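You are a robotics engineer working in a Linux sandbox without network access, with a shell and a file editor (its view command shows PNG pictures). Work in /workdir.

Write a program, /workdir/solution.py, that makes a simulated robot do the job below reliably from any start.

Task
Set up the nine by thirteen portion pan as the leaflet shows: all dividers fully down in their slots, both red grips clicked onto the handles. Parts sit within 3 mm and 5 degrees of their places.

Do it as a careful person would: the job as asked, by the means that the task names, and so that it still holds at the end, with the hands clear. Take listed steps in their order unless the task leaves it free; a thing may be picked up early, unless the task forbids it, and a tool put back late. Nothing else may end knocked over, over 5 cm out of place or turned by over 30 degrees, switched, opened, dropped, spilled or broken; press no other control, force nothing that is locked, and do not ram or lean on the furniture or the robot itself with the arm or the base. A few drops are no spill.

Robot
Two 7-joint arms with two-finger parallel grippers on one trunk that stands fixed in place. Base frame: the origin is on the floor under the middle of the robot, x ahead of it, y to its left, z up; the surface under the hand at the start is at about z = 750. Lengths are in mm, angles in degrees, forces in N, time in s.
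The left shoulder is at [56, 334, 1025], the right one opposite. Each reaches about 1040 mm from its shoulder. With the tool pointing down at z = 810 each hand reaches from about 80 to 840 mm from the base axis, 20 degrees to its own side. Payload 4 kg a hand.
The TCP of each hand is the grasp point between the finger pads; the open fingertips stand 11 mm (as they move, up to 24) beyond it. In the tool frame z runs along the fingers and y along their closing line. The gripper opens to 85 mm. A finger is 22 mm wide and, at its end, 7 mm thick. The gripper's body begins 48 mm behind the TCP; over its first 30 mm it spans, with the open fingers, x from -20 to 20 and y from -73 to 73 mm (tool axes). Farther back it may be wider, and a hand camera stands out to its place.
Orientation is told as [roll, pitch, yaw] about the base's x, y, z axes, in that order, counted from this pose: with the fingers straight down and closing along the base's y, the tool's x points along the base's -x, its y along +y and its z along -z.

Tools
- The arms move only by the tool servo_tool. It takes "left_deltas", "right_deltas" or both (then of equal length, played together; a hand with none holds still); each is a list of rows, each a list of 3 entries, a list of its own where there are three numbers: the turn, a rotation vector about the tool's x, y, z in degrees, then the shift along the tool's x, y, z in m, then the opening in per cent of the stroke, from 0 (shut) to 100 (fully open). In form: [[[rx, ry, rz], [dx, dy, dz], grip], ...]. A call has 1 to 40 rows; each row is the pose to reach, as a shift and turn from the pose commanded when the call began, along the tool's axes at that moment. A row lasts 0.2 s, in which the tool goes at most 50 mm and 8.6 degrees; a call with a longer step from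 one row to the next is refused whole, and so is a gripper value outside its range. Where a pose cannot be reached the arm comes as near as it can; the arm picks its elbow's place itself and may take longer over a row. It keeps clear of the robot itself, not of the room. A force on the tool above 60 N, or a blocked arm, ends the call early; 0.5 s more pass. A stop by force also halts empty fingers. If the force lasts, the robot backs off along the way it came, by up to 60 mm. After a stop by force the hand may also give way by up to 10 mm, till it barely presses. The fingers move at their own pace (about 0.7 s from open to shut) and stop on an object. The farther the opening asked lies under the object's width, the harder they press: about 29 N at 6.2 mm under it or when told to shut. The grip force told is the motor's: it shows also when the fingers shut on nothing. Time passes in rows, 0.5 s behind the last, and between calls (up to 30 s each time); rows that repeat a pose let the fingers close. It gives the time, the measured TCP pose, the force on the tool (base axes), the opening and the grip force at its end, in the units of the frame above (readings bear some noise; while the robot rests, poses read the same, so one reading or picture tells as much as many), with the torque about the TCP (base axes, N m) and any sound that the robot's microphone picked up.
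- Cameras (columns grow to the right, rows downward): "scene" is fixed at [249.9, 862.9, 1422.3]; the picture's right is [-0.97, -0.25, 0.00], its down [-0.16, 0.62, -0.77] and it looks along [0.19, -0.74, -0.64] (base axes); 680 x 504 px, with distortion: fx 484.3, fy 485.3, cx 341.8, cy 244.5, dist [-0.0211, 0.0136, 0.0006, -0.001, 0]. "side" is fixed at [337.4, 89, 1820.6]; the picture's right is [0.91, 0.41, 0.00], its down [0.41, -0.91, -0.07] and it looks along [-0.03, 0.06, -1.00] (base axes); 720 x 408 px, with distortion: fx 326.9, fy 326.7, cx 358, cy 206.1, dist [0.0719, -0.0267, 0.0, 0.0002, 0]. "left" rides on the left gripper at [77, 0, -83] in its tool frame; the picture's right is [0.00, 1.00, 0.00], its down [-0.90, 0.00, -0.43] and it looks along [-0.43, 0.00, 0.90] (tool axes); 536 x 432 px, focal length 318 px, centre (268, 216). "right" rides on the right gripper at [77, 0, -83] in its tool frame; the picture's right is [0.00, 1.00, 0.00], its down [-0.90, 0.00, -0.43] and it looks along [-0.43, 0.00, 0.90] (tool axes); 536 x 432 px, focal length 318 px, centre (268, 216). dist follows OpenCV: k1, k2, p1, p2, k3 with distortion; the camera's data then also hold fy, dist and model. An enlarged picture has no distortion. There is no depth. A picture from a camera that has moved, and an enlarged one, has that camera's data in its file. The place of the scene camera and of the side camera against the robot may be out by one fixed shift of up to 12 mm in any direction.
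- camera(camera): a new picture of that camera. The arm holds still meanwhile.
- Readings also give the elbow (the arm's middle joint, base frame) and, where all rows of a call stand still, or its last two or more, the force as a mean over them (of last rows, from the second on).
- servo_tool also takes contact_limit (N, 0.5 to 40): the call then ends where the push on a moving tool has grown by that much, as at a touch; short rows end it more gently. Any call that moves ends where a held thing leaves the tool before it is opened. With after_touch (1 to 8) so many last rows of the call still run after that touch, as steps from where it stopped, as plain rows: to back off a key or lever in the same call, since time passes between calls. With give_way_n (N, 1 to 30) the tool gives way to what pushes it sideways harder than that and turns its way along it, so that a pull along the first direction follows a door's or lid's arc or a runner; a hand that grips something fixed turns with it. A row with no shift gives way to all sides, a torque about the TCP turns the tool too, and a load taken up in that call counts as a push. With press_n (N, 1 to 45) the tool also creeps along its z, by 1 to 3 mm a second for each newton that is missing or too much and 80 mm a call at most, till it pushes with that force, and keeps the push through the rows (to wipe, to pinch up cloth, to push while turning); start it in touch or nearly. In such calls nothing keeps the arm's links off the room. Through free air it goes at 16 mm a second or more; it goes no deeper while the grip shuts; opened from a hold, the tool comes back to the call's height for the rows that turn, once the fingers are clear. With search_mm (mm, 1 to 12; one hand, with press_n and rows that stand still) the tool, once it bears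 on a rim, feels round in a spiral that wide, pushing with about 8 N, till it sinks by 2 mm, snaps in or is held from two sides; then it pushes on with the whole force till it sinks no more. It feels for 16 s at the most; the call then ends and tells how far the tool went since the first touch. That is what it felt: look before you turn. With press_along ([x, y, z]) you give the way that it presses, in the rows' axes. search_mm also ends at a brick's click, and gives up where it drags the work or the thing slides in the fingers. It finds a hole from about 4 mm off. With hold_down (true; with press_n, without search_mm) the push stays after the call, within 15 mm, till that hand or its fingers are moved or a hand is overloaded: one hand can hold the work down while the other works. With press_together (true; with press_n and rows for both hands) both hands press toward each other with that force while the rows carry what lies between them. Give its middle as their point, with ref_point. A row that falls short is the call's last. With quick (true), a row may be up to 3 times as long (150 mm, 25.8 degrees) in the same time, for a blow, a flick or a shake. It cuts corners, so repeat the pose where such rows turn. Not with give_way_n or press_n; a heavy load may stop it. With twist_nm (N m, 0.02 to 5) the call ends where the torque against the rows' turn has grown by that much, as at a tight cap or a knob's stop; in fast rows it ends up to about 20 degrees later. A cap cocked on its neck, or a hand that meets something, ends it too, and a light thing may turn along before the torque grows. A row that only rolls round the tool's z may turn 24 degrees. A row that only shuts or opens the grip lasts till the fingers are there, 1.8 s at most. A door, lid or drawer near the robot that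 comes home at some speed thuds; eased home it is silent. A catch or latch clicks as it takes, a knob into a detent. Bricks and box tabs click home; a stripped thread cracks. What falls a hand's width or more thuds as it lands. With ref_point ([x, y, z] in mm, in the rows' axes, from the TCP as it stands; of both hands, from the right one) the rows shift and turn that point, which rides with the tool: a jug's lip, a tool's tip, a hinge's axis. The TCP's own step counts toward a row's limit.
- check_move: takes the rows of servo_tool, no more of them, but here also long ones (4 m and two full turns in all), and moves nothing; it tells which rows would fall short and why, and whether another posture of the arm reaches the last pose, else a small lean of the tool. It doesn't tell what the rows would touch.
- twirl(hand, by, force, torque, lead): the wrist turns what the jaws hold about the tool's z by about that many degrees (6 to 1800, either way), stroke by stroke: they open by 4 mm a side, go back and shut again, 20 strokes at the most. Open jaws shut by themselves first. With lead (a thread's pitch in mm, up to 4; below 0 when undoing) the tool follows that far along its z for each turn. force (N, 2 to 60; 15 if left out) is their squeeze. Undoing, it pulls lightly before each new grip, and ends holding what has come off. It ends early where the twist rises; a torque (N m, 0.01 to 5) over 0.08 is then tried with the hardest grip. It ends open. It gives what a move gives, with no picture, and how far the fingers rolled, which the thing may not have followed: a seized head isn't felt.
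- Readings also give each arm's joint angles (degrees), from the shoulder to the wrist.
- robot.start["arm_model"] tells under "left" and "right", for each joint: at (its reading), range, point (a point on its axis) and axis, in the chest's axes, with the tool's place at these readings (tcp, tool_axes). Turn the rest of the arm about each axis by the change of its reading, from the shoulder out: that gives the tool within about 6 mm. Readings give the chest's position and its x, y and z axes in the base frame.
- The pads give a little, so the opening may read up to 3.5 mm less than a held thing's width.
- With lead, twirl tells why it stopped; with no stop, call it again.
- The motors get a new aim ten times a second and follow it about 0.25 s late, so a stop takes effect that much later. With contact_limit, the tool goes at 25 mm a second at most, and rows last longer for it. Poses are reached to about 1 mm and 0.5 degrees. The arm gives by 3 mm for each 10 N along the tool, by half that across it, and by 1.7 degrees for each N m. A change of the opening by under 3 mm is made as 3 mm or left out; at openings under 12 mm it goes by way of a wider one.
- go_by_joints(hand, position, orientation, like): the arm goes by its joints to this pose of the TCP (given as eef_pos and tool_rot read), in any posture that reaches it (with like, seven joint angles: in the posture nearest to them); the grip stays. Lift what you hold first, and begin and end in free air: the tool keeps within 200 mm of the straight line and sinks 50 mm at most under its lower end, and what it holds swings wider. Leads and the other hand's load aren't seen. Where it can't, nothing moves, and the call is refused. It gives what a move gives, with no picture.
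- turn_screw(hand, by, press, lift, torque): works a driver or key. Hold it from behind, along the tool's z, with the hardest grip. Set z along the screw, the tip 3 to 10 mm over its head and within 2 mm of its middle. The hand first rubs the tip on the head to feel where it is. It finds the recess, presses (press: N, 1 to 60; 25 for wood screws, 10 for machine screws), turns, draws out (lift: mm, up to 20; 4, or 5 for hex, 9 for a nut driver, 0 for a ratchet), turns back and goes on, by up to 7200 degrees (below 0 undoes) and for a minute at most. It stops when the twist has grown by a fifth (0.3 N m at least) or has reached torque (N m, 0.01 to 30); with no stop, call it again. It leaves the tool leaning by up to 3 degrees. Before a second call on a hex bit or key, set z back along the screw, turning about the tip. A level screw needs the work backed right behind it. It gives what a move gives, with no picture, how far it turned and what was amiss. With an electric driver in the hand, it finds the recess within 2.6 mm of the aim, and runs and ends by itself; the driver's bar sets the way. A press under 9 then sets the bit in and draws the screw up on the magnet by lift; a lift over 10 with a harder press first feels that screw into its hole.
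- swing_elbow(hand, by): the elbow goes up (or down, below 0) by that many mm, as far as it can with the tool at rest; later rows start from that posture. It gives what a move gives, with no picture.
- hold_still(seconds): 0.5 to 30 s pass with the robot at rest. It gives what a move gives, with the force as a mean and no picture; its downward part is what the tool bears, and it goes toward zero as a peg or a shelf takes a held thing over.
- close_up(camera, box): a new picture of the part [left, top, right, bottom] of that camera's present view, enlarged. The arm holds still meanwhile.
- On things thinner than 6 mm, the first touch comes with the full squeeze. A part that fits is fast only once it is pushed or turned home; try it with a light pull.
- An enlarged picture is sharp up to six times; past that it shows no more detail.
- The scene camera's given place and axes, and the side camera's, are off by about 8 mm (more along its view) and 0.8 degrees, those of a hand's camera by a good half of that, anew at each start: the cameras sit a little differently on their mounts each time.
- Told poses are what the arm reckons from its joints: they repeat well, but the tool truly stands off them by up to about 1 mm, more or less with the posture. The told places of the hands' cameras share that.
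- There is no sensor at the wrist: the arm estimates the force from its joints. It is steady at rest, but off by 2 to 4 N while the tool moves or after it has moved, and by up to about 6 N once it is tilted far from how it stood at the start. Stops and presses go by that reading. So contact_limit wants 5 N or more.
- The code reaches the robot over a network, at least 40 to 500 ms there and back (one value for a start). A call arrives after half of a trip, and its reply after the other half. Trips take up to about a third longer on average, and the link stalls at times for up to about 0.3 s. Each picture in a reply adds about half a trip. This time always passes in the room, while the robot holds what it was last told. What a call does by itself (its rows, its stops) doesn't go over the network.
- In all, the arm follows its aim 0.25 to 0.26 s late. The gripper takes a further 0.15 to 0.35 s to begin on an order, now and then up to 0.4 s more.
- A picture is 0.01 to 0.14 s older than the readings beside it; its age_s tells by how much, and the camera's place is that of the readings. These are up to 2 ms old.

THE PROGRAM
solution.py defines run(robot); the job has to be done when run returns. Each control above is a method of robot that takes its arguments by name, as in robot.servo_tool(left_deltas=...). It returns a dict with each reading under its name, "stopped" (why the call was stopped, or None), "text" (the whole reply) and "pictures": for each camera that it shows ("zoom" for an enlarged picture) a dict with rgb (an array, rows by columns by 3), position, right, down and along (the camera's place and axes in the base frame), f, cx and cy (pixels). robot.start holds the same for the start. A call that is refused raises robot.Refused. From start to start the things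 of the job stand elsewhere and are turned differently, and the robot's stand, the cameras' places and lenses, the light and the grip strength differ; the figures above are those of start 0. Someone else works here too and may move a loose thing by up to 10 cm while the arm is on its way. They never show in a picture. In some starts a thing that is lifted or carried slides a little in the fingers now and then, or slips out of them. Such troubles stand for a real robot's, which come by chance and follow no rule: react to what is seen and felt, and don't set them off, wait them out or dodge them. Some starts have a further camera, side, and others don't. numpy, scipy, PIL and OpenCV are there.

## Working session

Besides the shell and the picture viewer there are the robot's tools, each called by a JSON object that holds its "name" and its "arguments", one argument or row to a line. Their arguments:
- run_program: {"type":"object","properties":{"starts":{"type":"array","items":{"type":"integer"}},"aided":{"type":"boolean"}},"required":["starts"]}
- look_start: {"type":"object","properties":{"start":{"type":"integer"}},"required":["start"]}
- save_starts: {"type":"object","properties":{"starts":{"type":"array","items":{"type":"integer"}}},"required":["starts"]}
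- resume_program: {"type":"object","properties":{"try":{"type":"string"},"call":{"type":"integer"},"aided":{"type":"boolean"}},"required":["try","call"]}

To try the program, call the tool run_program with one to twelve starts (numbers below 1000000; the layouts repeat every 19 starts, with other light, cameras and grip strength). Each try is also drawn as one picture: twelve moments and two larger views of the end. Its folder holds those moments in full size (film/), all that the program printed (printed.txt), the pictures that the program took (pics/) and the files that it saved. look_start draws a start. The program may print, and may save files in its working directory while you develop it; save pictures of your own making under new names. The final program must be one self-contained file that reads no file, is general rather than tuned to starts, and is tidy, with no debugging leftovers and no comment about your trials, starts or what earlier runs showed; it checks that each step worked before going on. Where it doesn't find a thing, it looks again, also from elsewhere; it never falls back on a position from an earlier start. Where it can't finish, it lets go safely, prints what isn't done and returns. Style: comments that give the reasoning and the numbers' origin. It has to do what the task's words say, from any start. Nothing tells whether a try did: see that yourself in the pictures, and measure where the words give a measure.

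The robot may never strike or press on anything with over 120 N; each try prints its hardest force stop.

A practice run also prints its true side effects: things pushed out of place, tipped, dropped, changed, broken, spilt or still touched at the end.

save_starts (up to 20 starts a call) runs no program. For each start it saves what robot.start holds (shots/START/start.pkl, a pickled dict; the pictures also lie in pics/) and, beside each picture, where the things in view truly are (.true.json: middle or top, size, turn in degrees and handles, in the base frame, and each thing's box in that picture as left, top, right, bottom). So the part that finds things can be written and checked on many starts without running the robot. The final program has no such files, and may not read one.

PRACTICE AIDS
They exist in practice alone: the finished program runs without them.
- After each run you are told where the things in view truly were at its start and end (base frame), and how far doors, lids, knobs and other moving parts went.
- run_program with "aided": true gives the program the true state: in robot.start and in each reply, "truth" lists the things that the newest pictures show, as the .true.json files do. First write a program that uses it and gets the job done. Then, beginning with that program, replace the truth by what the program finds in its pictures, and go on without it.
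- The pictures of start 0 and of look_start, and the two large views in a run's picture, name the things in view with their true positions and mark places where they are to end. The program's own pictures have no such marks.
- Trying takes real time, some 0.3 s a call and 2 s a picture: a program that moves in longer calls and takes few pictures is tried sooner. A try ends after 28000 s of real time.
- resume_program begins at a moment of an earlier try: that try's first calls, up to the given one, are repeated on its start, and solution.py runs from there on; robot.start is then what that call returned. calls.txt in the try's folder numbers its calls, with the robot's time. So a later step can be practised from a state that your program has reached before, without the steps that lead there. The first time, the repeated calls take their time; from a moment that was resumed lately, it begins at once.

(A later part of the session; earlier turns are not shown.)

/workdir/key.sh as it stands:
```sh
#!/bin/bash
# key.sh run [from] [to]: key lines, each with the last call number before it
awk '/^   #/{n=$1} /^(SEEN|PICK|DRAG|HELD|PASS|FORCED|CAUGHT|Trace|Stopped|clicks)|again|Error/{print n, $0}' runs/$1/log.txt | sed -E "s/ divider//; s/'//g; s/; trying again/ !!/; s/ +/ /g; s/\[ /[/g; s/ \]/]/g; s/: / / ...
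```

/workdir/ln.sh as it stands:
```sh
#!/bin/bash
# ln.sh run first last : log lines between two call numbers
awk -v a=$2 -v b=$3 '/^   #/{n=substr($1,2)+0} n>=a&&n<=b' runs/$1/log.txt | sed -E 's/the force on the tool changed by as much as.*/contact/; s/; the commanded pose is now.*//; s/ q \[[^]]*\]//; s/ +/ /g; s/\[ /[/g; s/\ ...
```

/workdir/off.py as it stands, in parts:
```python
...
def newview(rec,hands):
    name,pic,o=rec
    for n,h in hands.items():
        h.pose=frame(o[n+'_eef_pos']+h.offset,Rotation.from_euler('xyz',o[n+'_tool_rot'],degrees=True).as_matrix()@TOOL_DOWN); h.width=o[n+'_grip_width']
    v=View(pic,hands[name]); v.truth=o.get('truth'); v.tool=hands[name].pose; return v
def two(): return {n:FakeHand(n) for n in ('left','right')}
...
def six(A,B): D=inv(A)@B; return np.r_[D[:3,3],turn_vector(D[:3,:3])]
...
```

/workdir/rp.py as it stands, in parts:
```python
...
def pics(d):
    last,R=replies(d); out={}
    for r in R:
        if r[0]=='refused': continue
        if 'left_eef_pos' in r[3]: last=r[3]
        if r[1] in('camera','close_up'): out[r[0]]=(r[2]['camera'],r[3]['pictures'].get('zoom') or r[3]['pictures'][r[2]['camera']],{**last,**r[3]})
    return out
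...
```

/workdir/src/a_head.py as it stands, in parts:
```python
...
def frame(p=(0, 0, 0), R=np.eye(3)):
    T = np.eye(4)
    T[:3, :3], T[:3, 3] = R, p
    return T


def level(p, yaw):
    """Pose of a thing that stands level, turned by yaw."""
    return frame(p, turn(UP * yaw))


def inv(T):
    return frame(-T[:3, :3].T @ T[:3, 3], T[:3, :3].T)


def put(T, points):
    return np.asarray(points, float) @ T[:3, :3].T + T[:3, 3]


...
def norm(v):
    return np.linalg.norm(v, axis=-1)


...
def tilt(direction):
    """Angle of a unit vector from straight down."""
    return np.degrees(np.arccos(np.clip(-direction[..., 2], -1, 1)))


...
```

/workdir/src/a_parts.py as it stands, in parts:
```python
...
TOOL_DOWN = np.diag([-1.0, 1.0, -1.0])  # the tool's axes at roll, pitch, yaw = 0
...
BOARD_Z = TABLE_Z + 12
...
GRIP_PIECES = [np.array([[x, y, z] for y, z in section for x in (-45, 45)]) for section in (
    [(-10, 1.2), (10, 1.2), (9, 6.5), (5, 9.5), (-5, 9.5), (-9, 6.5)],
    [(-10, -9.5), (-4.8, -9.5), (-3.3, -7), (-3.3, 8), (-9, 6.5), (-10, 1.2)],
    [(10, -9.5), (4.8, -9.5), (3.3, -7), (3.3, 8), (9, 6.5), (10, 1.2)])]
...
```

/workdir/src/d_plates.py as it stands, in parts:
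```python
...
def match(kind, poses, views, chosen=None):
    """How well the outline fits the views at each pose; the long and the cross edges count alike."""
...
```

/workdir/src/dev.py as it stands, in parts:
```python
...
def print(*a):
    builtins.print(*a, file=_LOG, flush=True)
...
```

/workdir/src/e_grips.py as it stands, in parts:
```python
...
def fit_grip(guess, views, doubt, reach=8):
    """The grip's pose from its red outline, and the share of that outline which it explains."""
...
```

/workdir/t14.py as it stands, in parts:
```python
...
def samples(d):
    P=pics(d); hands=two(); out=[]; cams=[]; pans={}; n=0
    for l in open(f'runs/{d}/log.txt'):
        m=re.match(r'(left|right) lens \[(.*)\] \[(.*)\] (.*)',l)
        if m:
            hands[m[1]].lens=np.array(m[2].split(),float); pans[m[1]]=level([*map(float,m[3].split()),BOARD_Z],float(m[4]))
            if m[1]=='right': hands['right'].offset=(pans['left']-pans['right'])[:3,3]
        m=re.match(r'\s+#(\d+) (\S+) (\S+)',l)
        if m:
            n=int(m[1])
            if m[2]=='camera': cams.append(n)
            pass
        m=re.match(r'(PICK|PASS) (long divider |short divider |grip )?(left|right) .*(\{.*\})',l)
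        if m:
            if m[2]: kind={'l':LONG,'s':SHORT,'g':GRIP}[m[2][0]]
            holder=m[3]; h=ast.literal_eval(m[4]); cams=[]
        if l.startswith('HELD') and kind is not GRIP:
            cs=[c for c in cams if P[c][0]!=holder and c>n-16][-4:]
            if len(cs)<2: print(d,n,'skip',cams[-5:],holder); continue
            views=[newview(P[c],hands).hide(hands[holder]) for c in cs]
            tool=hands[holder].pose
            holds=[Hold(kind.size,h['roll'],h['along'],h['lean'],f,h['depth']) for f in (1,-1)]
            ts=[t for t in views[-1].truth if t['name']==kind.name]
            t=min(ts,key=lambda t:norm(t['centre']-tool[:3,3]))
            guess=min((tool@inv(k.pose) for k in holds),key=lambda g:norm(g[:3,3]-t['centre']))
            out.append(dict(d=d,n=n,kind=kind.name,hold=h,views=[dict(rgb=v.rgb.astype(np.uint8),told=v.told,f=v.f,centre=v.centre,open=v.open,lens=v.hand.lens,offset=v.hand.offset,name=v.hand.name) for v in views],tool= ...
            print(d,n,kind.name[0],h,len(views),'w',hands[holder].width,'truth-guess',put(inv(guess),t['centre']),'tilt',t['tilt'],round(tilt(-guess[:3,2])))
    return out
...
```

{"name": "run_program", "arguments": {
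  "starts": [100,101,102,103,104,105,106,107],
  "aided": true
}}

```text
start 100: the program ran to its end; ended at 1135 s after 513 calls; force stops 0; side effects: none; picture: runs/014_start100/film.png
truly, at the start (base frame, mm): portion pan middle [498.0, 203.0, 789.0], turned -89.0 degrees; long divider middle [444.0, 535.0, 793.0], turned 1.0 degrees; long divider middle [444.0, 495.0, 793.0], turned 1.0 degrees; long divider middle [445.0, 455.0, 793.0], turned 1.0 degrees; short divider middle [394.0, -49.0, 793.0], turned 1.0 degrees; short divider middle [394.0, -79.0, 793.0], turned 1.0 degrees; short divider middle [394.0, -109.0, 793.0], turned 1.0 degrees; short divider middle [395.0, -139.0, 793.0], turned 1.0 degrees; short divider middle [395.0, -169.0, 793.0], turned 1.0 degrees; short divider middle [396.0, -199.0, 793.0], turned 1.0 degrees; silicone grip middle [317.0, 246.0, 771.0], turned -44.0 degrees; silicone grip middle [302.0, 56.0, 771.0], turned -176.0 degrees; long divider holder middle [444.0, 495.0, 773.0], turned -89.0 degrees; beech pastry board middle [449.0, 180.0, 756.0], turned -89.0 degrees; short divider holder middle [395.0, -124.0, 773.0], turned -89.0 degrees; pan leaflet middle [773.0, 181.0, 883.0], turned -96.0 degrees
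truly, at the end (base frame, mm): portion pan middle [499.0, 202.0, 789.0], turned -89.0 degrees; long divider middle [441.0, 202.0, 789.0], turned -89.0 degrees; long divider middle [499.0, 202.0, 789.0], turned -89.0 degrees; long divider middle [556.0, 203.0, 789.0], turned -89.0 degrees; short divider middle [498.0, 320.0, 789.0], turned 1.0 degrees; short divider middle [498.0, 273.0, 789.0], turned 1.0 degrees; short divider middle [499.0, 226.0, 789.0], turned 1.0 degrees; short divider middle [499.0, 179.0, 789.0], turned 1.0 degrees; short divider middle [500.0, 131.0, 789.0], turned 1.0 degrees; short divider middle [501.0, 84.0, 789.0], turned 1.0 degrees; silicone grip middle [496.0, 402.0, 812.0], turned -90.0 degrees; silicone grip middle [501.0, 2.0, 812.0], turned -89.0 degrees; long divider holder middle [444.0, 495.0, 773.0], turned -89.0 degrees; plastic measure middle [510.0, -534.0, 753.0], turned 178.0 degrees; plastic measure middle [690.0, -510.0, 752.0], turned 10.0 degrees; beech pastry board middle [449.0, 180.0, 756.0], turned -89.0 degrees
a long divider slipped out of the left hand; trying again
a short divider slipped out of the left hand; trying again
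the grip is no longer where it was; trying again
All nine dividers are down in their slots and both grips have clicked on.

start 101: the program ran to its end; ended at 788 s after 407 calls; force stops 0; side effects: none; picture: runs/014_start101/film.png
truly, at the start (base frame, mm): portion pan middle [595.0, 34.0, 789.0], turned -90.0 degrees; long divider middle [547.0, 368.0, 793.0], turned 0.0 degrees; long divider middle [547.0, 328.0, 793.0], turned 0.0 degrees; long divider middle [547.0, 288.0, 793.0], turned 0.0 degrees; short divider middle [486.0, -215.0, 793.0], turned 0.0 degrees; short divider middle [485.0, -245.0, 793.0], turned 0.0 degrees; short divider middle [485.0, -275.0, 793.0], turned 0.0 degrees; short divider middle [485.0, -305.0, 793.0], turned 0.0 degrees; short divider middle [485.0, -335.0, 793.0], turned 0.0 degrees; short divider middle [485.0, -365.0, 793.0], turned 0.0 degrees; silicone grip middle [386.0, 135.0, 771.0], turned 17.0 degrees; silicone grip middle [418.0, -19.0, 771.0], turned -59.0 degrees; beech pastry board middle [545.0, 13.0, 756.0], turned -90.0 degrees; short divider holder middle [485.0, -290.0, 773.0], turned -90.0 degrees; long divider holder middle [547.0, 328.0, 773.0], turned -90.0 degrees; pan leaflet middle [898.0, 11.0, 883.0], turned -87.0 degrees
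truly, at the end (base frame, mm): portion pan middle [596.0, 35.0, 789.0], turned -90.0 degrees; long divider middle [539.0, 35.0, 789.0], turned -90.0 degrees; long divider middle [596.0, 35.0, 789.0], turned -90.0 degrees; long divider middle [654.0, 34.0, 789.0], turned -90.0 degrees; short divider middle [597.0, 153.0, 789.0], turned 0.0 degrees; short divider middle [597.0, 106.0, 789.0], turned 0.0 degrees; short divider middle [597.0, 58.0, 789.0], turned 0.0 degrees; short divider middle [596.0, 12.0, 789.0], turned 0.0 degrees; short divider middle [596.0, -36.0, 789.0], turned 0.0 degrees; short divider middle [596.0, -84.0, 789.0], turned 0.0 degrees; silicone grip middle [597.0, 235.0, 812.0], turned 90.0 degrees; silicone grip middle [595.0, -165.0, 812.0], turned -90.0 degrees; long divider holder middle [547.0, 328.0, 773.0], turned -90.0 degrees; short divider holder middle [485.0, -288.0, 773.0], turned -90.0 degrees; plastic measure middle [610.0, -684.0, 753.0], turned 178.0 degrees
All nine dividers are down in their slots and both grips have clicked on.

start 102: the program ran to its end; ended at 828 s after 429 calls; force stops 0; side effects: none; picture: runs/014_start102/film.png
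truly, at the start (base frame, mm): portion pan middle [498.0, 48.0, 789.0], turned -89.0 degrees; long divider middle [443.0, 380.0, 793.0], turned 1.0 degrees; long divider middle [444.0, 340.0, 793.0], turned 1.0 degrees; long divider middle [444.0, 300.0, 793.0], turned 1.0 degrees; short divider middle [393.0, -204.0, 793.0], turned 1.0 degrees; short divider middle [393.0, -234.0, 793.0], turned 1.0 degrees; short divider middle [393.0, -264.0, 793.0], turned 1.0 degrees; short divider middle [394.0, -294.0, 793.0], turned 1.0 degrees; short divider middle [394.0, -324.0, 793.0], turned 1.0 degrees; short divider middle [395.0, -354.0, 793.0], turned 1.0 degrees; silicone grip middle [275.0, 124.0, 771.0], turned 1.0 degrees; silicone grip middle [294.0, -141.0, 771.0], turned -128.0 degrees; short divider holder middle [394.0, -279.0, 773.0], turned -89.0 degrees; beech pastry board middle [448.0, 25.0, 756.0], turned -89.0 degrees; long divider holder middle [444.0, 340.0, 773.0], turned -89.0 degrees; pan leaflet middle [787.0, 37.0, 883.0], turned -92.0 degrees
truly, at the end (base frame, mm): portion pan middle [498.0, 48.0, 789.0], turned -89.0 degrees; long divider middle [441.0, 47.0, 789.0], turned -89.0 degrees; long divider middle [498.0, 48.0, 789.0], turned -89.0 degrees; long divider middle [555.0, 48.0, 789.0], turned -89.0 degrees; short divider middle [496.0, 165.0, 789.0], turned 1.0 degrees; short divider middle [498.0, 118.0, 789.0], turned 1.0 degrees; short divider middle [498.0, 72.0, 789.0], turned 1.0 degrees; short divider middle [499.0, 24.0, 789.0], turned 1.0 degrees; short divider middle [500.0, -23.0, 789.0], turned 1.0 degrees; short divider middle [500.0, -71.0, 789.0], turned 1.0 degrees; silicone grip middle [495.0, 248.0, 812.0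], turned 91.0 degrees; silicone grip middle [501.0, -152.0, 812.0], turned -89.0 degrees; long divider holder middle [444.0, 340.0, 773.0], turned -89.0 degrees; short divider holder middle [394.0, -279.0, 773.0], turned -89.0 degrees; plastic measure middle [510.0, -684.0, 753.0], turned 178.0 degrees; plastic measure middle [690.0, -660.0, 752.0], turned 10.0 degrees
All nine dividers are down in their slots and both grips have clicked on.

start 103: the program ran to its end; ended at 941 s after 441 calls; force stops 0; side effects: none; picture: runs/014_start103/film.png
truly, at the start (base frame, mm): portion pan middle [446.0, 0.0, 789.0], turned -90.0 degrees; long divider middle [396.0, 333.0, 793.0], turned 0.0 degrees; long divider middle [396.0, 293.0, 793.0], turned 0.0 degrees; long divider middle [396.0, 253.0, 793.0], turned 0.0 degrees; short divider middle [338.0, -250.0, 793.0], turned 0.0 degrees; short divider middle [338.0, -280.0, 793.0], turned 0.0 degrees; short divider middle [338.0, -310.0, 793.0], turned 0.0 degrees; short divider middle [338.0, -340.0, 793.0], turned 0.0 degrees; short divider middle [338.0, -370.0, 793.0], turned 0.0 degrees; short divider middle [338.0, -400.0, 793.0], turned 0.0 degrees; silicone grip middle [222.0, 71.0, 771.0], turned -11.0 degrees; silicone grip middle [241.0, -101.0, 771.0], turned -159.0 degrees; short divider holder middle [338.0, -325.0, 773.0], turned -90.0 degrees; beech pastry board middle [396.0, -22.0, 756.0], turned -90.0 degrees; long divider holder middle [396.0, 293.0, 773.0], turned -90.0 degrees; pan leaflet middle [726.0, 9.0, 883.0], turned -82.0 degrees
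truly, at the end (base frame, mm): portion pan middle [447.0, 0.0, 789.0], turned -90.0 degrees; long divider middle [390.0, 0.0, 789.0], turned -90.0 degrees; long divider middle [447.0, 0.0, 789.0], turned -90.0 degrees; long divider middle [504.0, 0.0, 789.0], turned -90.0 degrees; short divider middle [446.0, 118.0, 789.0], turned 0.0 degrees; short divider middle [447.0, 71.0, 789.0], turned 0.0 degrees; short divider middle [447.0, 24.0, 789.0], turned 0.0 degrees; short divider middle [447.0, -23.0, 789.0], turned 0.0 degrees; short divider middle [447.0, -70.0, 789.0], turned 0.0 degrees; short divider middle [447.0, -118.0, 789.0], turned 0.0 degrees; silicone grip middle [446.0, 200.0, 812.0], turned -90.0 degrees; silicone grip middle [447.0, -200.0, 812.0], turned -90.0 degrees; long divider holder middle [396.0, 293.0, 773.0], turned -90.0 degrees; short divider holder middle [338.0, -325.0, 773.0], turned -90.0 degrees; plastic measure middle [460.0, -734.0, 753.0], turned 178.0 degrees; plastic measure middle [640.0, -710.0, 752.0], turned 10.0 degrees
the fingers met something on their way to the grip; trying again
All nine dividers are down in their slots and both grips have clicked on.

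start 104: the program ran to its end; ended at 968 s after 454 calls; force stops 0; side effects: none; picture: runs/014_start104/film.png
truly, at the start (base frame, mm): portion pan middle [595.0, 93.0, 789.0], turned -90.0 degrees; long divider middle [545.0, 426.0, 793.0], turned 0.0 degrees; long divider middle [545.0, 386.0, 793.0], turned 0.0 degrees; long divider middle [545.0, 346.0, 793.0], turned 0.0 degrees; short divider middle [487.0, -157.0, 793.0], turned 0.0 degrees; short divider middle [487.0, -187.0, 793.0], turned 0.0 degrees; short divider middle [487.0, -217.0, 793.0], turned 0.0 degrees; short divider middle [487.0, -247.0, 793.0], turned 0.0 degrees; short divider middle [487.0, -277.0, 793.0], turned 0.0 degrees; short divider middle [487.0, -307.0, 793.0], turned 0.0 degrees; silicone grip middle [399.0, 112.0, 771.0], turned 48.0 degrees; silicone grip middle [404.0, -81.0, 771.0], turned 88.0 degrees; short divider holder middle [487.0, -232.0, 773.0], turned -90.0 degrees; beech pastry board middle [545.0, 71.0, 756.0], turned -90.0 degrees; long divider holder middle [545.0, 386.0, 773.0], turned -90.0 degrees
truly, at the end (base frame, mm): portion pan middle [595.0, 91.0, 789.0], turned -90.0 degrees; long divider middle [538.0, 91.0, 789.0], turned -90.0 degrees; long divider middle [595.0, 91.0, 789.0], turned -90.0 degrees; long divider middle [652.0, 91.0, 789.0], turned -90.0 degrees; short divider middle [596.0, 209.0, 789.0], turned 0.0 degrees; short divider middle [596.0, 161.0, 789.0], turned 0.0 degrees; short divider middle [596.0, 114.0, 789.0], turned 0.0 degrees; short divider middle [595.0, 67.0, 789.0], turned 0.0 degrees; short divider middle [595.0, 20.0, 789.0], turned 0.0 degrees; short divider middle [594.0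, -28.0, 789.0], turned 0.0 degrees; silicone grip middle [596.0, 291.0, 812.0], turned 90.0 degrees; silicone grip middle [594.0, -109.0, 812.0], turned 89.0 degrees; long divider holder middle [545.0, 387.0, 773.0], turned -90.0 degrees; short divider holder middle [487.0, -239.0, 773.0], turned -90.0 degrees; plastic measure middle [610.0, -634.0, 753.0], turned 178.0 degrees
a long divider slipped out of the left hand; trying again
All nine dividers are down in their slots and both grips have clicked on.

start 105: the program ran to its end; ended at 1130 s after 555 calls; force stops 0; side effects: none; picture: runs/014_start105/film.png
truly, at the start (base frame, mm): portion pan middle [502.0, 185.0, 789.0], turned -90.0 degrees; long divider middle [450.0, 517.0, 793.0], turned 0.0 degrees; long divider middle [450.0, 477.0, 793.0], turned 0.0 degrees; long divider middle [450.0, 437.0, 793.0], turned 0.0 degrees; short divider middle [395.0, -66.0, 793.0], turned 0.0 degrees; short divider middle [395.0, -96.0, 793.0], turned 0.0 degrees; short divider middle [395.0, -126.0, 793.0], turned 0.0 degrees; short divider middle [395.0, -156.0, 793.0], turned 0.0 degrees; short divider middle [395.0, -186.0, 793.0], turned 0.0 degrees; short divider middle [396.0, -216.0, 793.0], turned 0.0 degrees; silicone grip middle [306.0, 319.0, 771.0], turned 73.0 degrees; silicone grip middle [311.0, 119.0, 771.0], turned -79.0 degrees; beech pastry board middle [452.0, 162.0, 756.0], turned -90.0 degrees; short divider holder middle [395.0, -141.0, 773.0], turned -90.0 degrees; long divider holder middle [450.0, 477.0, 773.0], turned -90.0 degrees; pan leaflet middle [790.0, 163.0, 883.0], turned -98.0 degrees
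truly, at the end (base frame, mm): portion pan middle [501.0, 181.0, 789.0], turned -90.0 degrees; long divider middle [444.0, 181.0, 789.0], turned -90.0 degrees; long divider middle [502.0, 181.0, 789.0], turned -90.0 degrees; long divider middle [559.0, 181.0, 789.0], turned -90.0 degrees; short divider middle [501.0, 298.0, 789.0], turned 0.0 degrees; short divider middle [501.0, 252.0, 789.0], turned 0.0 degrees; short divider middle [502.0, 204.0, 789.0], turned 0.0 degrees; short divider middle [502.0, 157.0, 789.0], turned 0.0 degrees; short divider middle [501.0, 110.0, 789.0], turned 0.0 degrees; short divider middle [502.0, 63.0, 789.0], turned 0.0 degrees; silicone grip middle [501.0, 381.0, 812.0], turned 90.0 degrees; silicone grip middle [502.0, -19.0, 812.0], turned -90.0 degrees; long divider holder middle [450.0, 477.0, 773.0], turned -90.0 degrees; plastic measure middle [510.0, -534.0, 753.0], turned 178.0 degrees; plastic measure middle [670.0, -642.0, 753.0], turned -5.0 degrees; beech pastry board middle [452.0, 162.0, 756.0], turned -90.0 degrees
the grip is not home in its place; trying again
the grip is not home in its place; trying again
the grip was not found; trying again
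the grip is not home in its place; trying again
All nine dividers are down in their slots and both grips have clicked on.

start 106: the program ran to its end; ended at 933 s after 425 calls; force stops 0; side effects: none; picture: runs/014_start106/film.png
truly, at the start (base frame, mm): portion pan middle [501.0, 137.0, 789.0], turned -90.0 degrees; long divider middle [450.0, 470.0, 793.0], turned 0.0 degrees; long divider middle [451.0, 430.0, 793.0], turned 0.0 degrees; long divider middle [451.0, 390.0, 793.0], turned 0.0 degrees; short divider middle [393.0, -113.0, 793.0], turned 0.0 degrees; short divider middle [393.0, -143.0, 793.0], turned 0.0 degrees; short divider middle [393.0, -173.0, 793.0], turned 0.0 degrees; short divider middle [394.0, -203.0, 793.0], turned 0.0 degrees; short divider middle [394.0, -233.0, 793.0], turned 0.0 degrees; short divider middle [394.0, -263.0, 793.0], turned 0.0 degrees; silicone grip middle [318.0, 270.0, 771.0], turned 163.0 degrees; silicone grip middle [338.0, 6.0, 771.0], turned 167.0 degrees; long divider holder middle [451.0, 430.0, 773.0], turned -90.0 degrees; beech pastry board middle [451.0, 115.0, 756.0], turned -90.0 degrees; short divider holder middle [393.0, -188.0, 773.0], turned -90.0 degrees; pan leaflet middle [772.0, 157.0, 883.0], turned -94.0 degrees
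truly, at the end (base frame, mm): portion pan middle [501.0, 137.0, 789.0], turned -90.0 degrees; long divider middle [444.0, 137.0, 789.0], turned -90.0 degrees; long divider middle [501.0, 137.0, 789.0], turned -90.0 degrees; long divider middle [559.0, 137.0, 789.0], turned -90.0 degrees; short divider middle [501.0, 254.0, 789.0], turned 0.0 degrees; short divider middle [501.0, 208.0, 789.0], turned 0.0 degrees; short divider middle [502.0, 160.0, 789.0], turned 0.0 degrees; short divider middle [502.0, 113.0, 789.0], turned 0.0 degrees; short divider middle [502.0, 65.0, 789.0], turned 0.0 degrees; short divider middle [502.0, 18.0, 789.0], turned 0.0 degrees; silicone grip middle [501.0, 337.0, 812.0], turned 90.0 degrees; silicone grip middle [502.0, -63.0, 812.0], turned 90.0 degrees; long divider holder middle [451.0, 430.0, 773.0], turned -90.0 degrees; plastic measure middle [510.0, -634.0, 753.0], turned 178.0 degrees; short divider holder middle [393.0, -191.0, 773.0], turned -89.0 degrees; plastic measure middle [690.0, -611.0, 752.0], turned 10.0 degrees
All nine dividers are down in their slots and both grips have clicked on.

start 107: the program ran to its end; ended at 905 s after 436 calls; force stops 0; side effects: none; picture: runs/014_start107/film.png
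truly, at the start (base frame, mm): portion pan middle [499.0, 212.0, 789.0], turned -90.0 degrees; long divider middle [451.0, 545.0, 793.0], turned 0.0 degrees; long divider middle [451.0, 505.0, 793.0], turned 0.0 degrees; long divider middle [451.0, 465.0, 793.0], turned 0.0 degrees; short divider middle [389.0, -38.0, 793.0], turned 0.0 degrees; short divider middle [389.0, -68.0, 793.0], turned 0.0 degrees; short divider middle [389.0, -98.0, 793.0], turned 0.0 degrees; short divider middle [388.0, -128.0, 793.0], turned 0.0 degrees; short divider middle [388.0, -158.0, 793.0], turned 0.0 degrees; short divider middle [388.0, -188.0, 793.0], turned 0.0 degrees; silicone grip middle [311.0, 333.0, 771.0], turned -59.0 degrees; silicone grip middle [313.0, 106.0, 771.0], turned 0.0 degrees; short divider holder middle [389.0, -113.0, 773.0], turned -90.0 degrees; beech pastry board middle [449.0, 190.0, 756.0], turned -90.0 degrees; long divider holder middle [451.0, 505.0, 773.0], turned -90.0 degrees; pan leaflet middle [769.0, 152.0, 883.0], turned -89.0 degrees
truly, at the end (base frame, mm): portion pan middle [499.0, 212.0, 789.0], turned -90.0 degrees; long divider middle [442.0, 212.0, 789.0], turned -90.0 degrees; long divider middle [499.0, 212.0, 789.0], turned -90.0 degrees; long divider middle [557.0, 211.0, 789.0], turned -90.0 degrees; short divider middle [500.0, 329.0, 789.0], turned -1.0 degrees; short divider middle [500.0, 283.0, 789.0], turned 0.0 degrees; short divider middle [500.0, 235.0, 789.0], turned 0.0 degrees; short divider middle [500.0, 189.0, 789.0], turned 0.0 degrees; short divider middle [499.0, 141.0, 789.0], turned 0.0 degrees; short divider middle [499.0, 93.0, 789.0], turned 0.0 degrees; silicone grip middle [501.0, 412.0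, 812.0], turned -90.0 degrees; silicone grip middle [498.0, 12.0, 812.0], turned 90.0 degrees; long divider holder middle [451.0, 506.0, 773.0], turned -91.0 degrees; plastic measure middle [510.0, -584.0, 753.0], turned 178.0 degrees; plastic measure middle [690.0, -561.0, 752.0], turned 10.0 degrees; beech pastry board middle [449.0, 190.0, 756.0], turned -90.0 degrees
All nine dividers are down in their slots and both grips have clicked on.
```

```bash
cd /workdir; for s in 100 103 104 105; do echo "== $s"; ./key.sh 014_start$s; done; grep -c CAUGHT runs/014_*/log.txt | tr '\n' ' '
```

```text
== 100
#46 a long slipped out of the left hand !!
#67 SEEN long [-39.4 221.9 26.3] x [-1. 0.1 0.] z [0. -0.2 1.] 0.5 err [0 0 -2] tilt 9
#67 PICK long left [456.9 422.9 788.3] {roll 0 along 30 lean 0 depth 25 skew 0}
#219 a short slipped out of the left hand !!
#239 SEEN short [-102.9 -280.2 26.9] x [-1. -0. -0.] z [-0. -0. 1.] 0.62 err [1 -1 -4] tilt 0
#258 SEEN short [-101.9 -280.5 29.5] x [1. 0. -0.] z [0. -0. 1.] 0.65 err [0 -1 -1] tilt 0
#258 PICK short left [399.5 -80. 791.5] {roll 0 along 21 lean 0 depth 25 skew 0}
#442 SEEN grip [-197.4 -145. 8.1] x [-0.1 1. -0.] z [0. 0. 1.] 0.88 err [1 -1 -1] tilt 0
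#442 PICK grip left [302.8 54.6 770.1] {roll 0 along 0 lean 0 depth 16.5 skew 0}
#445 the grip is no longer where it was !!
#457 SEEN grip [-160.3 -65.2 8.1] x [-0.1 -1. 0.] z [0. -0. 1.] 0.68 err [0 -1 -1] tilt 0
#457 PICK grip left [339.1 134.8 770.1] {roll 0 along 0 lean 0 depth 11 skew 15}
#469 clicks 1 0.42345871916336364
#478 SEEN grip [1. -200.5 48.8] x [-1. -0. -0.] z [-0. 0. 1.] 0.7 err [1 -1 -1] tilt 0
#490 SEEN grip [-180.9 45.5 8.4] x [-0.7 -0.7 0.] z [-0. 0. 1.] 0.63 err [0 -1 -1] tilt 0
#490 PICK grip left [317.2 245. 770.4] {roll 0 along 0 lean 0 depth 16.5 skew 0}
#503 clicks 1 -2.1423471894510158
#512 SEEN grip [0.1 200.3 48.4] x [-1. -0. -0.] z [-0. -0. 1.] 0.85 err [1 0 -2] tilt 0
== 103
#366 SEEN grip [-205.8 -99.9 9.5] x [-0.4 0.9 0.] z [0. 0. 1.] 0.75 err [1 1 0] tilt 0
#366 PICK grip right [241.7 -100.4 771.5] {roll 0 along 0 lean 0 depth 16.5 skew 0}
#371 the fingers met something on their way to the grip !!
#381 SEEN grip [-196.8 -153.3 10.] x [-0.4 0.9 0.] z [0. 0. 1.] 0.82 err [2 0 1] tilt 0
#381 PICK grip right [250.6 -153.9 772.] {roll 0 along 12 lean 0 depth 16.5 skew 0}
#393 clicks 0 -1.4565111919048377
#402 SEEN grip [0.3 -199.1 49.4] x [-1. -0. 0.] z [0. 0. 1.] 0.84 err [1 1 -2] tilt 0
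#418 SEEN grip [-225.3 70.8 7.5] x [-0.2 -1. 0.] z [-0. 0. 1.] 0.78 err [0 0 -2] tilt 0
#418 PICK grip left [222.3 71.3 769.5] {roll 0 along 0 lean 0 depth 16.5 skew 0}
#430 clicks 1 -1.5857222692627602
#438 SEEN grip [-0.9 199.1 47.4] x [-1. -0. 0.] z [0. -0. 1.] 0.76 err [1 0 -3] tilt 0
== 104
#75 a long slipped out of the left hand !!
#93 SEEN long [-50.9 297.1 28.8] x [1. 0. -0.] z [0. -0. 1.] 0.53 err [0 2 -2] tilt 0
#93 PICK long left [545.7 388.3 790.8] {roll 0 along 0 lean 0 depth 25 skew 0}
#216 CAUGHT True 1.7482092063463914
#263 CAUGHT True 3.7699851943301916
#400 SEEN grip [-189.8 -172.5 10.] x [-1. 0. 0.] z [0. 0. 1.] 0.83 err [0 0 1] tilt 0
#400 PICK grip right [404.3 -80.7 772.] {roll 0 along 0 lean 0 depth 16.5 skew 0}
#412 clicks 1 -2.20159194516998
#421 SEEN grip [0.2 -200.3 49.8] x [-1. 0. 0.] z [0. -0. 1.] 0.87 err [0 0 0] tilt 0
#432 SEEN grip [-196.2 20.1 8.2] x [-0.7 0.7 -0.] z [0. 0. 1.] 0.82 err [0 0 -1] tilt 0
#432 PICK grip left [398.8 111.9 770.2] {roll 0 along 0 lean 0 depth 16.5 skew 0}
#444 clicks 1 -2.6623377482860633
#453 SEEN grip [-0.2 199.9 48.4] x [-1. 0. 0.] z [0. 0. 1.] 0.78 err [0 0 -2] tilt 0
== 105
#368 SEEN grip [-190.5 -65.3 8.5] x [1. 0.2 -0.] z [0. 0. 1.] 0.64 err [-1 0 -1] tilt 0
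#368 PICK grip left [309.9 118.8 770.5] {roll 0 along 0 lean 0 depth 16.5 skew 0}
#381 clicks 1 -1.96598770983519
#390 SEEN grip [0.7 -200. 48.1] x [-1. 0. -0.] z [-0. -1. -0.1] 0.74 err [-2 1 -2] tilt 0
#390 the grip is not home in its place !!
#401 SEEN grip [-0.3 -199.4 50.] x [-1. -0. 0.] z [0. -0. 1.] 0.62 err [-2 1 0] tilt 0
#401 PICK grip right [501.4 -15.3 812.] {roll 0 along 0 lean 0 depth 16.5 skew 0}
#413 clicks 0 9.639984269374736
#421 SEEN grip [1.1 -199.8 60.6] x [-1. -0. 0.] z [0. 0. 1.] 0.72 err [-1 0 1] tilt 0
#433 the grip is not home in its place !!
#443 SEEN grip [5. -193.4 59.9] x [-1. -0. -0.] z [-0. 0.7 0.7] 0.35 err [-1 0 0] tilt 0
#443 the grip was not found !!
#453 SEEN grip [5.3 -193.2 60.2] x [-1. -0. -0.] z [-0. -0. 1.] 0.55 err [-1 1 0] tilt 0
#453 PICK grip right [506.2 -12.4 822.2] {roll 0 along 0 lean 0 depth 16.5 skew 0}
#465 clicks 1 -1.58196645673695
#474 SEEN grip [-0.2 -199.8 49.1] x [-1. -0. 0.] z [0. 0. 1.] 0.69 err [-1 0 -1] tilt 0
#487 SEEN grip [-195.2 138.1 9.3] x [-1. 0.3 0.] z [0. -0. 1.] 0.62 err [-1 0 0] tilt 0
#487 PICK grip left [304.7 318.8 771.3] {roll 0 along 0 lean -10 depth 16.5 skew 0}
#500 clicks 0 1.7223552154779327
#508 SEEN grip [2.2 200.3 53.3] x [-1. -0. -0.1] z [-0.1 -0.1 1.] 0.82 err [-1 -1 -2] tilt 10
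#520 the grip is not home in its place !!
#532 SEEN grip [4.8 201.2 53.4] x [-1. -0. -0.1] z [-0.1 -0. 1.] 0.67 err [-1 0 -2] tilt 11
#532 PICK grip left [505.6 381.8 815.4] {roll 0 along 0 lean 0 depth 11 skew 0}
#544 clicks 1 -2.627375546871235
#553 SEEN grip [-0.4 200.1 48.5] x [-1. -0. 0.] z [0. 0. 1.] 0.69 err [-1 0 -1] tilt 0
runs/014_start100/log.txt:0 runs/014_start101/log.txt:0 runs/014_start102/log.txt:0 runs/014_start103/log.txt:0 runs/014_start104/log.txt:2 runs/014_start105/log.txt:0 runs/014_start106/log.txt:1 runs/014_start107/log.txt:0 
```

```bash
cd /workdir && ./ln.sh 014_start105 374 391 170 | grep -v close_up | head -24; echo; ./ln.sh 014_start105 493 501 170; echo; ./ln.sh 014_start103 386 407 170 | grep -v close_up; python rp.py 4 480 014_start105:385,387,389,495,497,504,506,508
```

```text
 #374 731s l [309.1 120.6 870.9] [1 -1 -170] F [1 -1 2] w 19.1 
 #375 736s r [449.9 -450.7 1061.6] [0 0 180] F [0 1 -1] w 0.0 
 #376 738s l [500.5 -14.2 866.9] [0 0 180] F [3 0 1] w 19.1 
in hand [-1.6 -0.3 -2.2] [0. 3.9 0.4] 0.72
 #378 740s l [500.8 -14.1 848.2] [0 4 180] F [2 -2 2] w 19.9 
in hand [0.7 0. 3.9] [0. -4.3 -0.3] 0.81
 #380 742s l [501.1 -14.8 841.4] [0 0 -180] F [2 -2 2] w 19.9 
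 #381 748s l [501.3 -15.6 827.5] [0 0 -180] F [-3 0 22] w 19.9 cl26 ['heard: snap']
clicks 1 -1.96598770983519
 #382 750s l [501.3 -15.5 827.5] [0 0 -180] F [1 -1 3] w 33.9 
 #383 751s l [500.7 -15.2 877.4] [0 0 -180] F [2 -2 2] w 33.9 
 #384 752s l [500.9 -15.2 887.7] [0 0 -180] F [2 -2 2] w 33.9 
 #385 755s l [546.6 11.3 981. ] [15 -11 150] F [1 -1 1] w 85.0 
 #387 757s l [454.9 11.4 981.8] [0 16 150] F [3 -2 4] w 85.0 
 #389 761s l [406.5 30.8 955.3] [-36 -7 57] F [2 -2 2] w 85.0 
rolls [(-0.7, 0.78, -0.15), (-0.1, 0.74, 0.16), (0.6, 0.41, -0.68), (-0.8, 0.77, -0.66)]
SEEN grip [0.7 -200. 48.1] x [-1. 0. -0.] z [-0. -1. -0.1] 0.74 err [-2 1 -2] tilt 0
the grip is not home in its place; trying again
 #391 770s l [451. 449.4 1060.4] [0 0 180] F [4 0 2] w 85.0 

 #493 996s l [309.6 318.4 789.7] [-1 -11 164] F [2 0 4] w 19.1 
 #494 997s l [310. 317.5 871.4] [-1 -11 164] F [2 -1 4] w 19.1 
 #495 1000s l [505.5 382. 867.5] [0 -10 180] F [2 0 2] w 19.1 
 #496 close_up left [107, 126, 428, 385] 
in hand [3.9 0.1 -3.5] [0. -2.7 -0. ] 0.76
 #497 1002s l [507.9 382. 851.2] [0 -7 -180] F [2 -1 3] w 19.9 
 #498 close_up left [110, 132, 426, 387] 
in hand [-2. -0.1 2.9] [0. 1.9 -0.1] 0.79
 #499 1004s l [506.4 380.8 844.7] [0 -9 180] F [1 -1 3] w 19.9 
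 #500 1009s l [506.5 380.9 834.6] [0 -9 -180] F [1 -2 5] w 19.9 cl26 ["stopped in row 24 (left hand): contact
clicks 0 1.7223552154779327
 #501 1010s l [505.8 381. 833.7] [0 -9 -180] F [3 -1 2] w 33.9 

 #386 809s r [244.7 -143. 789.4] [0 0 111] F [-1 2 0] w 19.1 
 #387 811s r [245.1 -142.7 868.5] [0 0 111] F [-1 0 -2] w 19.1 
 #388 815s r [434.2 -200.4 865.6] [0 0 -180] F [-2 1 -1] w 19.1 
in hand [0.5 -0.6 -3.8] [-0. -3.9 -0.4] 0.88
 #390 817s r [433.2 -201.1 847.9] [0 4 -180] F [1 1 -1] w 20.0 
in hand [0.1 0.5 1.9] [-0. 2.8 0.3] 0.97
 #392 818s r [434.2 -200.6 843.7] [0 1 -180] F [0 1 0] w 20.0 
 #393 824s r [434.2 -200.6 829.8] [0 1 -180] F [-4 0 23] w 20.0 cl26 
clicks 0 -1.4565111919048377
 #394 826s r [433.9 -200.7 830.3] [0 1 -180] F [2 2 0] w 33.9 
 #395 827s r [433.8 -200.5 879. ] [0 1 -180] F [-1 2 -2] w 33.9 
 #396 829s r [434.3 -200.4 890.9] [0 1 -180] F [0 2 -3] w 33.9 
 #397 831s r [520.9 -200.6 973.1] [0 -26 180] F [-1 2 -2] w 85.3 
 #399 835s r [420.5 -246.1 981.6] [0 15 -120] F [0 1 0] w 85.3 
 #401 839s r [366. -226.4 968.9] [21 -21 -31] F [0 1 2] w 85.3 
rolls [(-0.0, 0.89, -0.04), (1.0, 0.84, 1.71), (-0.0, 0.87, -0.61), (-1.0, 0.62, -0.56)]
SEEN grip [0.3 -199.1 49.4] x [-1. -0. 0.] z [0. 0. 1.] 0.84 err [1 1 -2] tilt 0
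 #403 848s r [448.1 -450.9 1060. ] [0 0 180] F [-1 2 -1] w 85.3 
 #404 851s r [420.9 -199.8 895.7] [0 0 180] F [-1 2 0] w 0.0 
 #405 854s r [421.1 -201.2 850.4] [0 0 180] F [-1 2 1] w 0.0 cl8 
 #406 859s r [420.2 -200.6 844.4] [0 0 180] F [-2 3 4] w 0.0 cl30 ['heard: snap', "stopped in row 20 (right hand): contact
PRESS right -25 -1.1
 #407 860s r [420.7 -200.9 894.1] [0 0 180] F [-1 0 -2] w 0.0 Traceback (most recent call last):
  File "/workdir/rp.py", line 29, in <module>
    for n in (ns.split(',') if ns else P): ims.append(P[int(n)][1]['rgb'][...,::-1]); names.append(f'{d} {n}')
                                                      ~^^^^^^^^
KeyError: 385
```

View /workdir/v/a.png

```text
The path /workdir/v/a.png does not exist. Please provide a valid path.
```

```bash
cd /workdir && cat > t16.py <<'E'
from off import *
import re
for d in sorted(glob.glob('runs/014_*')):
    d=d[5:]; P=pics(d); n=0; out=[]
    for l in open(f'runs/{d}/log.txt'):
        m=re.match(r'\s+#(\d+) (\S+) (\S+)',l)
        if m: n=int(m[1])
        if l.startswith('in hand'):
            name,pic,o=P[n]; tool=frame(o[name+'_eef_pos'],Rotation.from_euler('xyz',o[name+'_tool_rot'],degrees=True).as_matrix()@TOOL_DOWN)
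            t=min((t for t in o['truth'] if 'grip' in t['name']),key=lambda t:norm(t['centre']-tool[:3,3]))
            print(d[-3:],n,re.sub(' +',' ',l[8:-1]),'| true in tool',put(inv(tool),t['centre']).round(1),'tilt',t['tilt'],'tool',round(tilt(tool[:3,2])),o[name+'_grip_width'])
E
python t16.py | head -24; python rp.py 4 480 014_start105:386,388,390,377,379,496,498,506
```

```text
100 465 [ 0.2 -0.5 4. ] [-0. 0.2 -0.3] 0.85 | true in tool [-0.4 -0.1 20. ] tilt 11 tool 0 19.6
100 467 [1.1 0.4 2.6] [-0. -1.9 0. ] 0.86 | true in tool [-0.2 -0.9 19.9] tilt 11 tool 0 20.4
100 499 [ 0.3 1.1 -4.5] [-0. -3.8 0.2] 0.68 | true in tool [ 0.6 -0.2 18.6] tilt 0 tool 0 19.2
100 501 [-0.7 -0.5 2.4] [ 0. 3.1 -0.2] 0.73 | true in tool [ 0.7 -0.4 18.8] tilt 4 tool 4 20.0
101 361 [-1.1 -0.8 -2.2] [-0. -3.3 0. ] 0.85 | true in tool [ 2.1  0.6 17.3] tilt 4 tool 0 19.7
101 363 [-0.7 0.2 2. ] [-0. 2.3 0.3] 0.95 | true in tool [ 2.6  0.4 16.9] tilt 4 tool 3 20.0
101 392 [-1.3 0.2 -2.2] [ 0. 2.8 -0.6] 0.81 | true in tool [-0.2 -0.1 15.9] tilt 0 tool 0 19.2
101 394 [ 1.1 -0.2 2.1] [-0. -2.5 0.4] 0.91 | true in tool [-0.4 -0.1 16.6] tilt 3 tool 2 20.0
102 382 [-1.1 0.8 -3.5] [0. 1.7 0.1] 0.89 | true in tool [ 0.2 -0.2 18.3] tilt 1 tool 0 19.1
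102 384 [ 0.6 -0.3 2.1] [ 0. -1.7 0.1] 0.96 | true in tool [ 0.1  0.1 17.6] tilt 2 tool 2 20.0
102 415 [ 1.1 0. -1.4] [-0. 2.3 -0. ] 0.74 | true in tool [-0.   0.1 18.4] tilt 1 tool 0 19.1
102 417 [0.3 0. 1.6] [-0. -2. -0.] 0.84 | true in tool [ 0.5 -0.4 18.2] tilt 3 tool 2 20.0
103 389 [ 0.5 -0.6 -3.8] [-0. -3.9 -0.4] 0.88 | true in tool [12.8 -0.3 17.6] tilt 1 tool 0 19.1
103 391 [0.1 0.5 1.9] [-0. 2.8 0.3] 0.97 | true in tool [12.6  0.1 17.8] tilt 4 tool 4 20.0
103 426 [ 0.2 0.3 -3.1] [-0. -2.8 0.1] 0.77 | true in tool [ 0.4 -0.1 16.5] tilt 1 tool 0 19.1
103 428 [-0.3 -0.1 2.9] [-0. 3.4 -0.1] 0.86 | true in tool [ 0.1 -0.2 16.3] tilt 4 tool 3 20.0
104 408 [ 1.6 1.1 -1.3] [-0. -2.4 0.5] 0.86 | true in tool [-0.2  1.  16.6] tilt 2 tool 0 19.1
104 410 [-1.2 0. 1.6] [-0. 2.4 -0.1] 0.95 | true in tool [ 0.3  1.2 17.5] tilt 3 tool 2 20.0
104 440 [ 0.8 0.4 -2.6] [-0. -3.7 0.1] 0.84 | true in tool [ 0.2  0.3 16.5] tilt 0 tool 0 19.1
104 442 [-0.5 -0.2 2.7] [0. 3.1 0. ] 0.96 | true in tool [ 0.3 -0.2 16.6] tilt 4 tool 4 20.0
105 377 [-1.6 -0.3 -2.2] [0. 3.9 0.4] 0.72 | true in tool [ 1.5 -0.2 15.9] tilt 1 tool 0 19.1
105 379 [0.7 0. 3.9] [ 0. -4.3 -0.3] 0.81 | true in tool [ 1.1 -0.1 16.3] tilt 5 tool 4 19.9
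105 409 [ 0. 0.7 -0.8] [ 0. 0. -0.] 0.89 | true in tool [ 0.6 -0.1 17.6] tilt 3 tool 0 19.9
105 411 [ 0.4 -0.2 -0.1] [ 0. 0. -0.] 0.81 | true in tool [ 0.5 -0.  17.5] tilt 3 tool 0 19.9
```

View /workdir/v/a.png

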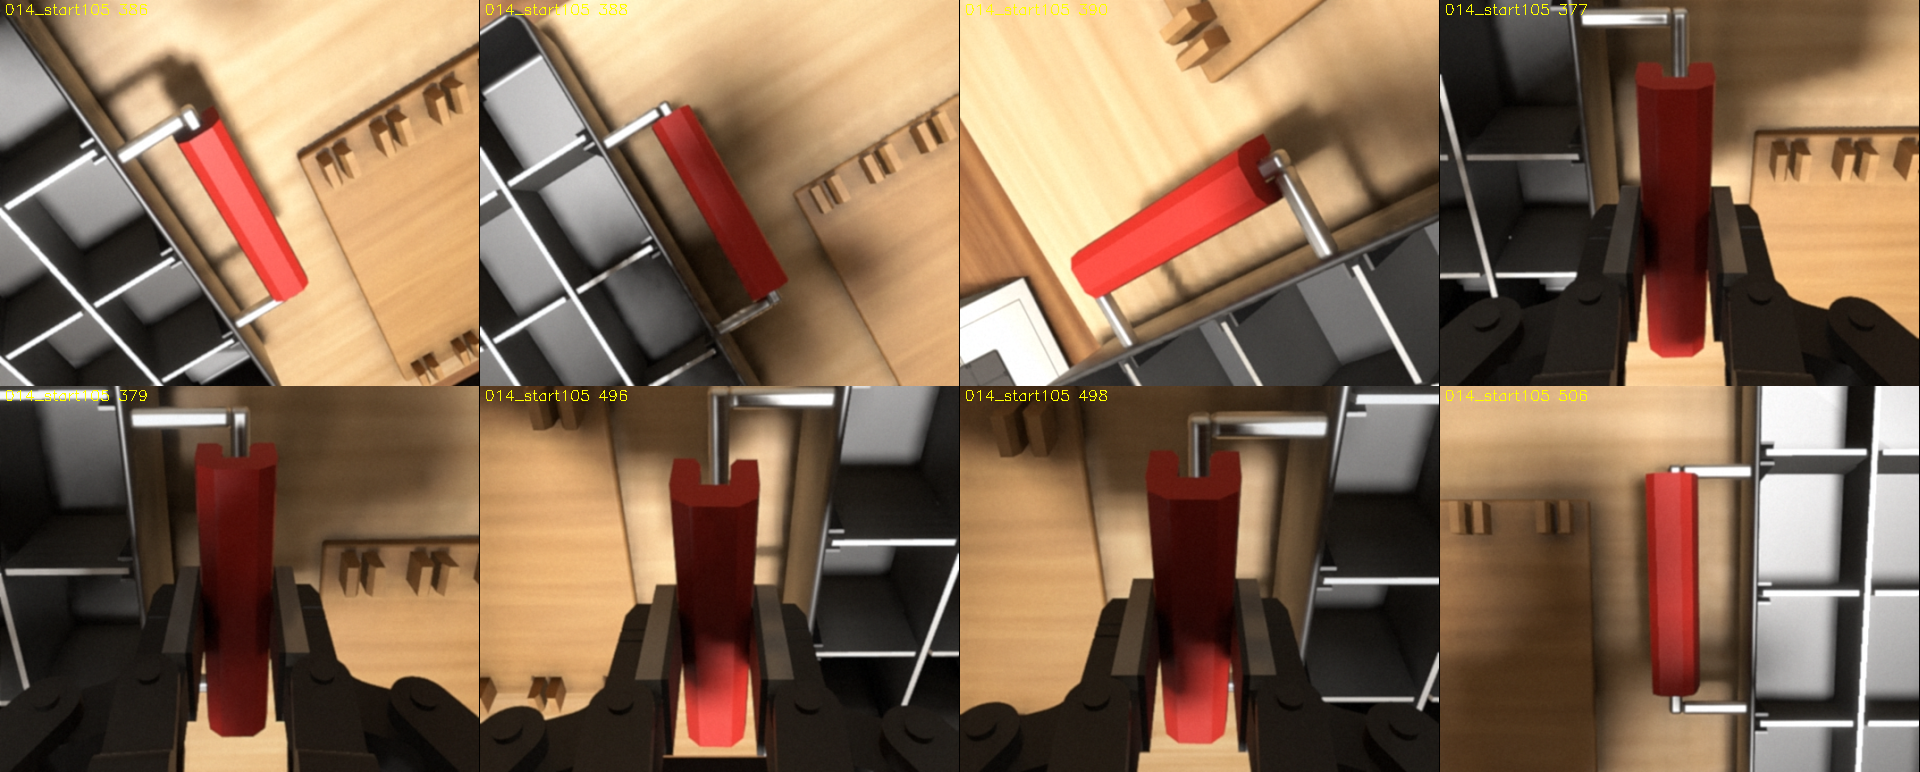

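```bash
cd /workdir && cat > t17.py <<'E'
from off import *
import re
def lenses(d):
    hands=two(); pans={}
    for l in open(f'runs/{d}/log.txt'):
        m=re.match(r'(left|right) lens \[(.*)\] \[(.*)\] (.*)',l)
        if m:
            hands[m[1]].lens=np.array(m[2].split(),float); pans[m[1]]=level([*map(float,m[3].split()),BOARD_Z],float(m[4]))
            if m[1]=='right': hands['right'].offset=(pans['left']-pans['right'])[:3,3]; return hands
if __name__=='__main__':
  P0=[p.copy() for p in GRIP_PIECES]; res={}
  for d in sorted(glob.glob('runs/014_*')):
    d=d[5:]; P=pics(d); n=0; hands=lenses(d)
    for l in open(f'runs/{d}/log.txt'):
        m=re.match(r'\s+#(\d+) (\S+) (\S+)',l)
        if m: n=int(m[1])
        if l.startswith('in hand'):
            v=newview(P[n],hands); w=v.hand.width
            t=min((t for t in v.truth if 'grip' in t['name']),key=lambda t:norm(t['centre']-v.tool[:3,3]))
            if t['tilt']>5 or tilt(v.tool[:3,2])>6: continue
            guess=frame(t['centre'],v.tool[:3,:3]@TOOL_DOWN)
            for name,sc in (('rigid',[1,1,1]),('y',[1,w/20,1]),('yz',[1,w/20,20/w]),('y2',[1,(w/20)**1.5,1])):
                GRIP_PIECES[:]=[p*sc for p in P0]
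                seen,share=fit_grip(guess,[v],np.array([4,.2,.5,.1,.3,.1]))
                res.setdefault((name,w<19.5),[]).append(np.r_[six(guess,seen)[:3],tilt(-seen[:3,2])-t['tilt'],share])
  for k,r in res.items(): print(k,len(r),np.mean(r,0),np.std(r,0))
E
python t17.py; ./ln.sh 014_start104 205 228 150 | grep -v close_up
```

```text
('rigid', True) 11 [ 1.09 -0.07 -3.94  2.21  0.79] [1.12 0.6  0.78 1.23 0.09]
('y', True) 11 [ 0.17 -0.08 -1.36 -0.29  0.89] [1.01 0.52 0.67 0.74 0.09]
('yz', True) 11 [ 0.32 -0.08 -1.7  -0.28  0.89] [1.04 0.52 0.7  0.65 0.09]
('y2', True) 11 [-0.34 -0.08 -0.2   0.23  0.9 ] [1.03 0.51 0.77 0.5  0.09]
('rigid', False) 17 [ 0.62 -0.1  -1.52 -0.99  0.87] [0.88 0.5  0.73 0.91 0.1 ]
('y', False) 17 [ 0.57 -0.1  -1.39 -1.02  0.88] [0.84 0.49 0.62 0.81 0.1 ]
('yz', False) 17 [ 0.58 -0.1  -1.41 -1.03  0.88] [0.85 0.49 0.62 0.81 0.1 ]
('y2', False) 17 [ 0.54 -0.1  -1.32 -1.03  0.88] [0.82 0.49 0.59 0.78 0.1 ]
 #205 457s l [560.5 318.2 1088. ] [38 21 -165] F [0 1 0] w 84.7 
watch [-3. 0.7 1.2] [-0. -0.2 0. ] 0.57 rim [0.4 0.4]
 #208 460s r [573.4 162.5 871. ] [0 10 -180] F [-1 -2 1] w 2.0 
watch [-0.2 0.4 -0.4] [-0.2 -0. 0. ] 0.52 rim [0.4 0.4]
entry error [1.1 1. 2.6] [0.4 -0.4 0.4]
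 #211 462s r [572.5 161.8 869.5] [0 10 -180] F [0 -1 -1] w 2.0 
watch [0.3 0.3 0.3] [-0. 0.1 0. ] 0.51 rim [0.4 0.3]
entry error [0.5 0.2 1.4] [0.3 -0.3 0.4]
 #214 466s r [572.8 162.2 853.4] [0 10 -180] F [-1 0 -1] w 2.0 cl7 
watch [-0.1 0.3 -2.7] [-0.1 1.7 -0. ] 0.46 rim [0.4 0.4]
CAUGHT True 1.7482092063463914
 #217 468s r [572.8 161.8 885.7] [0 10 -180] F [0 -1 -2] w 2.0 
watch [-0.2 0.4 -0.8] [-0.2 0.3 0. ] 0.57 rim [0.4 0.3]
 #220 471s r [573.2 161.2 872.4] [0 12 180] F [-1 -1 -1] w 2.0 
watch [-0.1 0.4 0.1] [-0.1 -0. 0. ] 0.52 rim [0.3 0.3]
entry error [0.9 -0.3 1.7] [0.5 -0.1 0.3]
 #223 474s r [572.1 161.9 870.8] [0 12 -180] F [0 -1 -1] w 2.0 
watch [0.3 0.4 0.1] [-0.1 -0. 0. ] 0.52 rim [0.4 0.4]
entry error [0.1 0.4 0.2] [0.5 -0.1 0.3]
 #226 477s r [572. 162. 855.2] [0 12 180] F [-3 0 0] w 2.0 cl7 
watch [-0.3 0.4 -0.1] [-0.1 -0.2 0. ] 0.46 rim [0.4 0.4]
```

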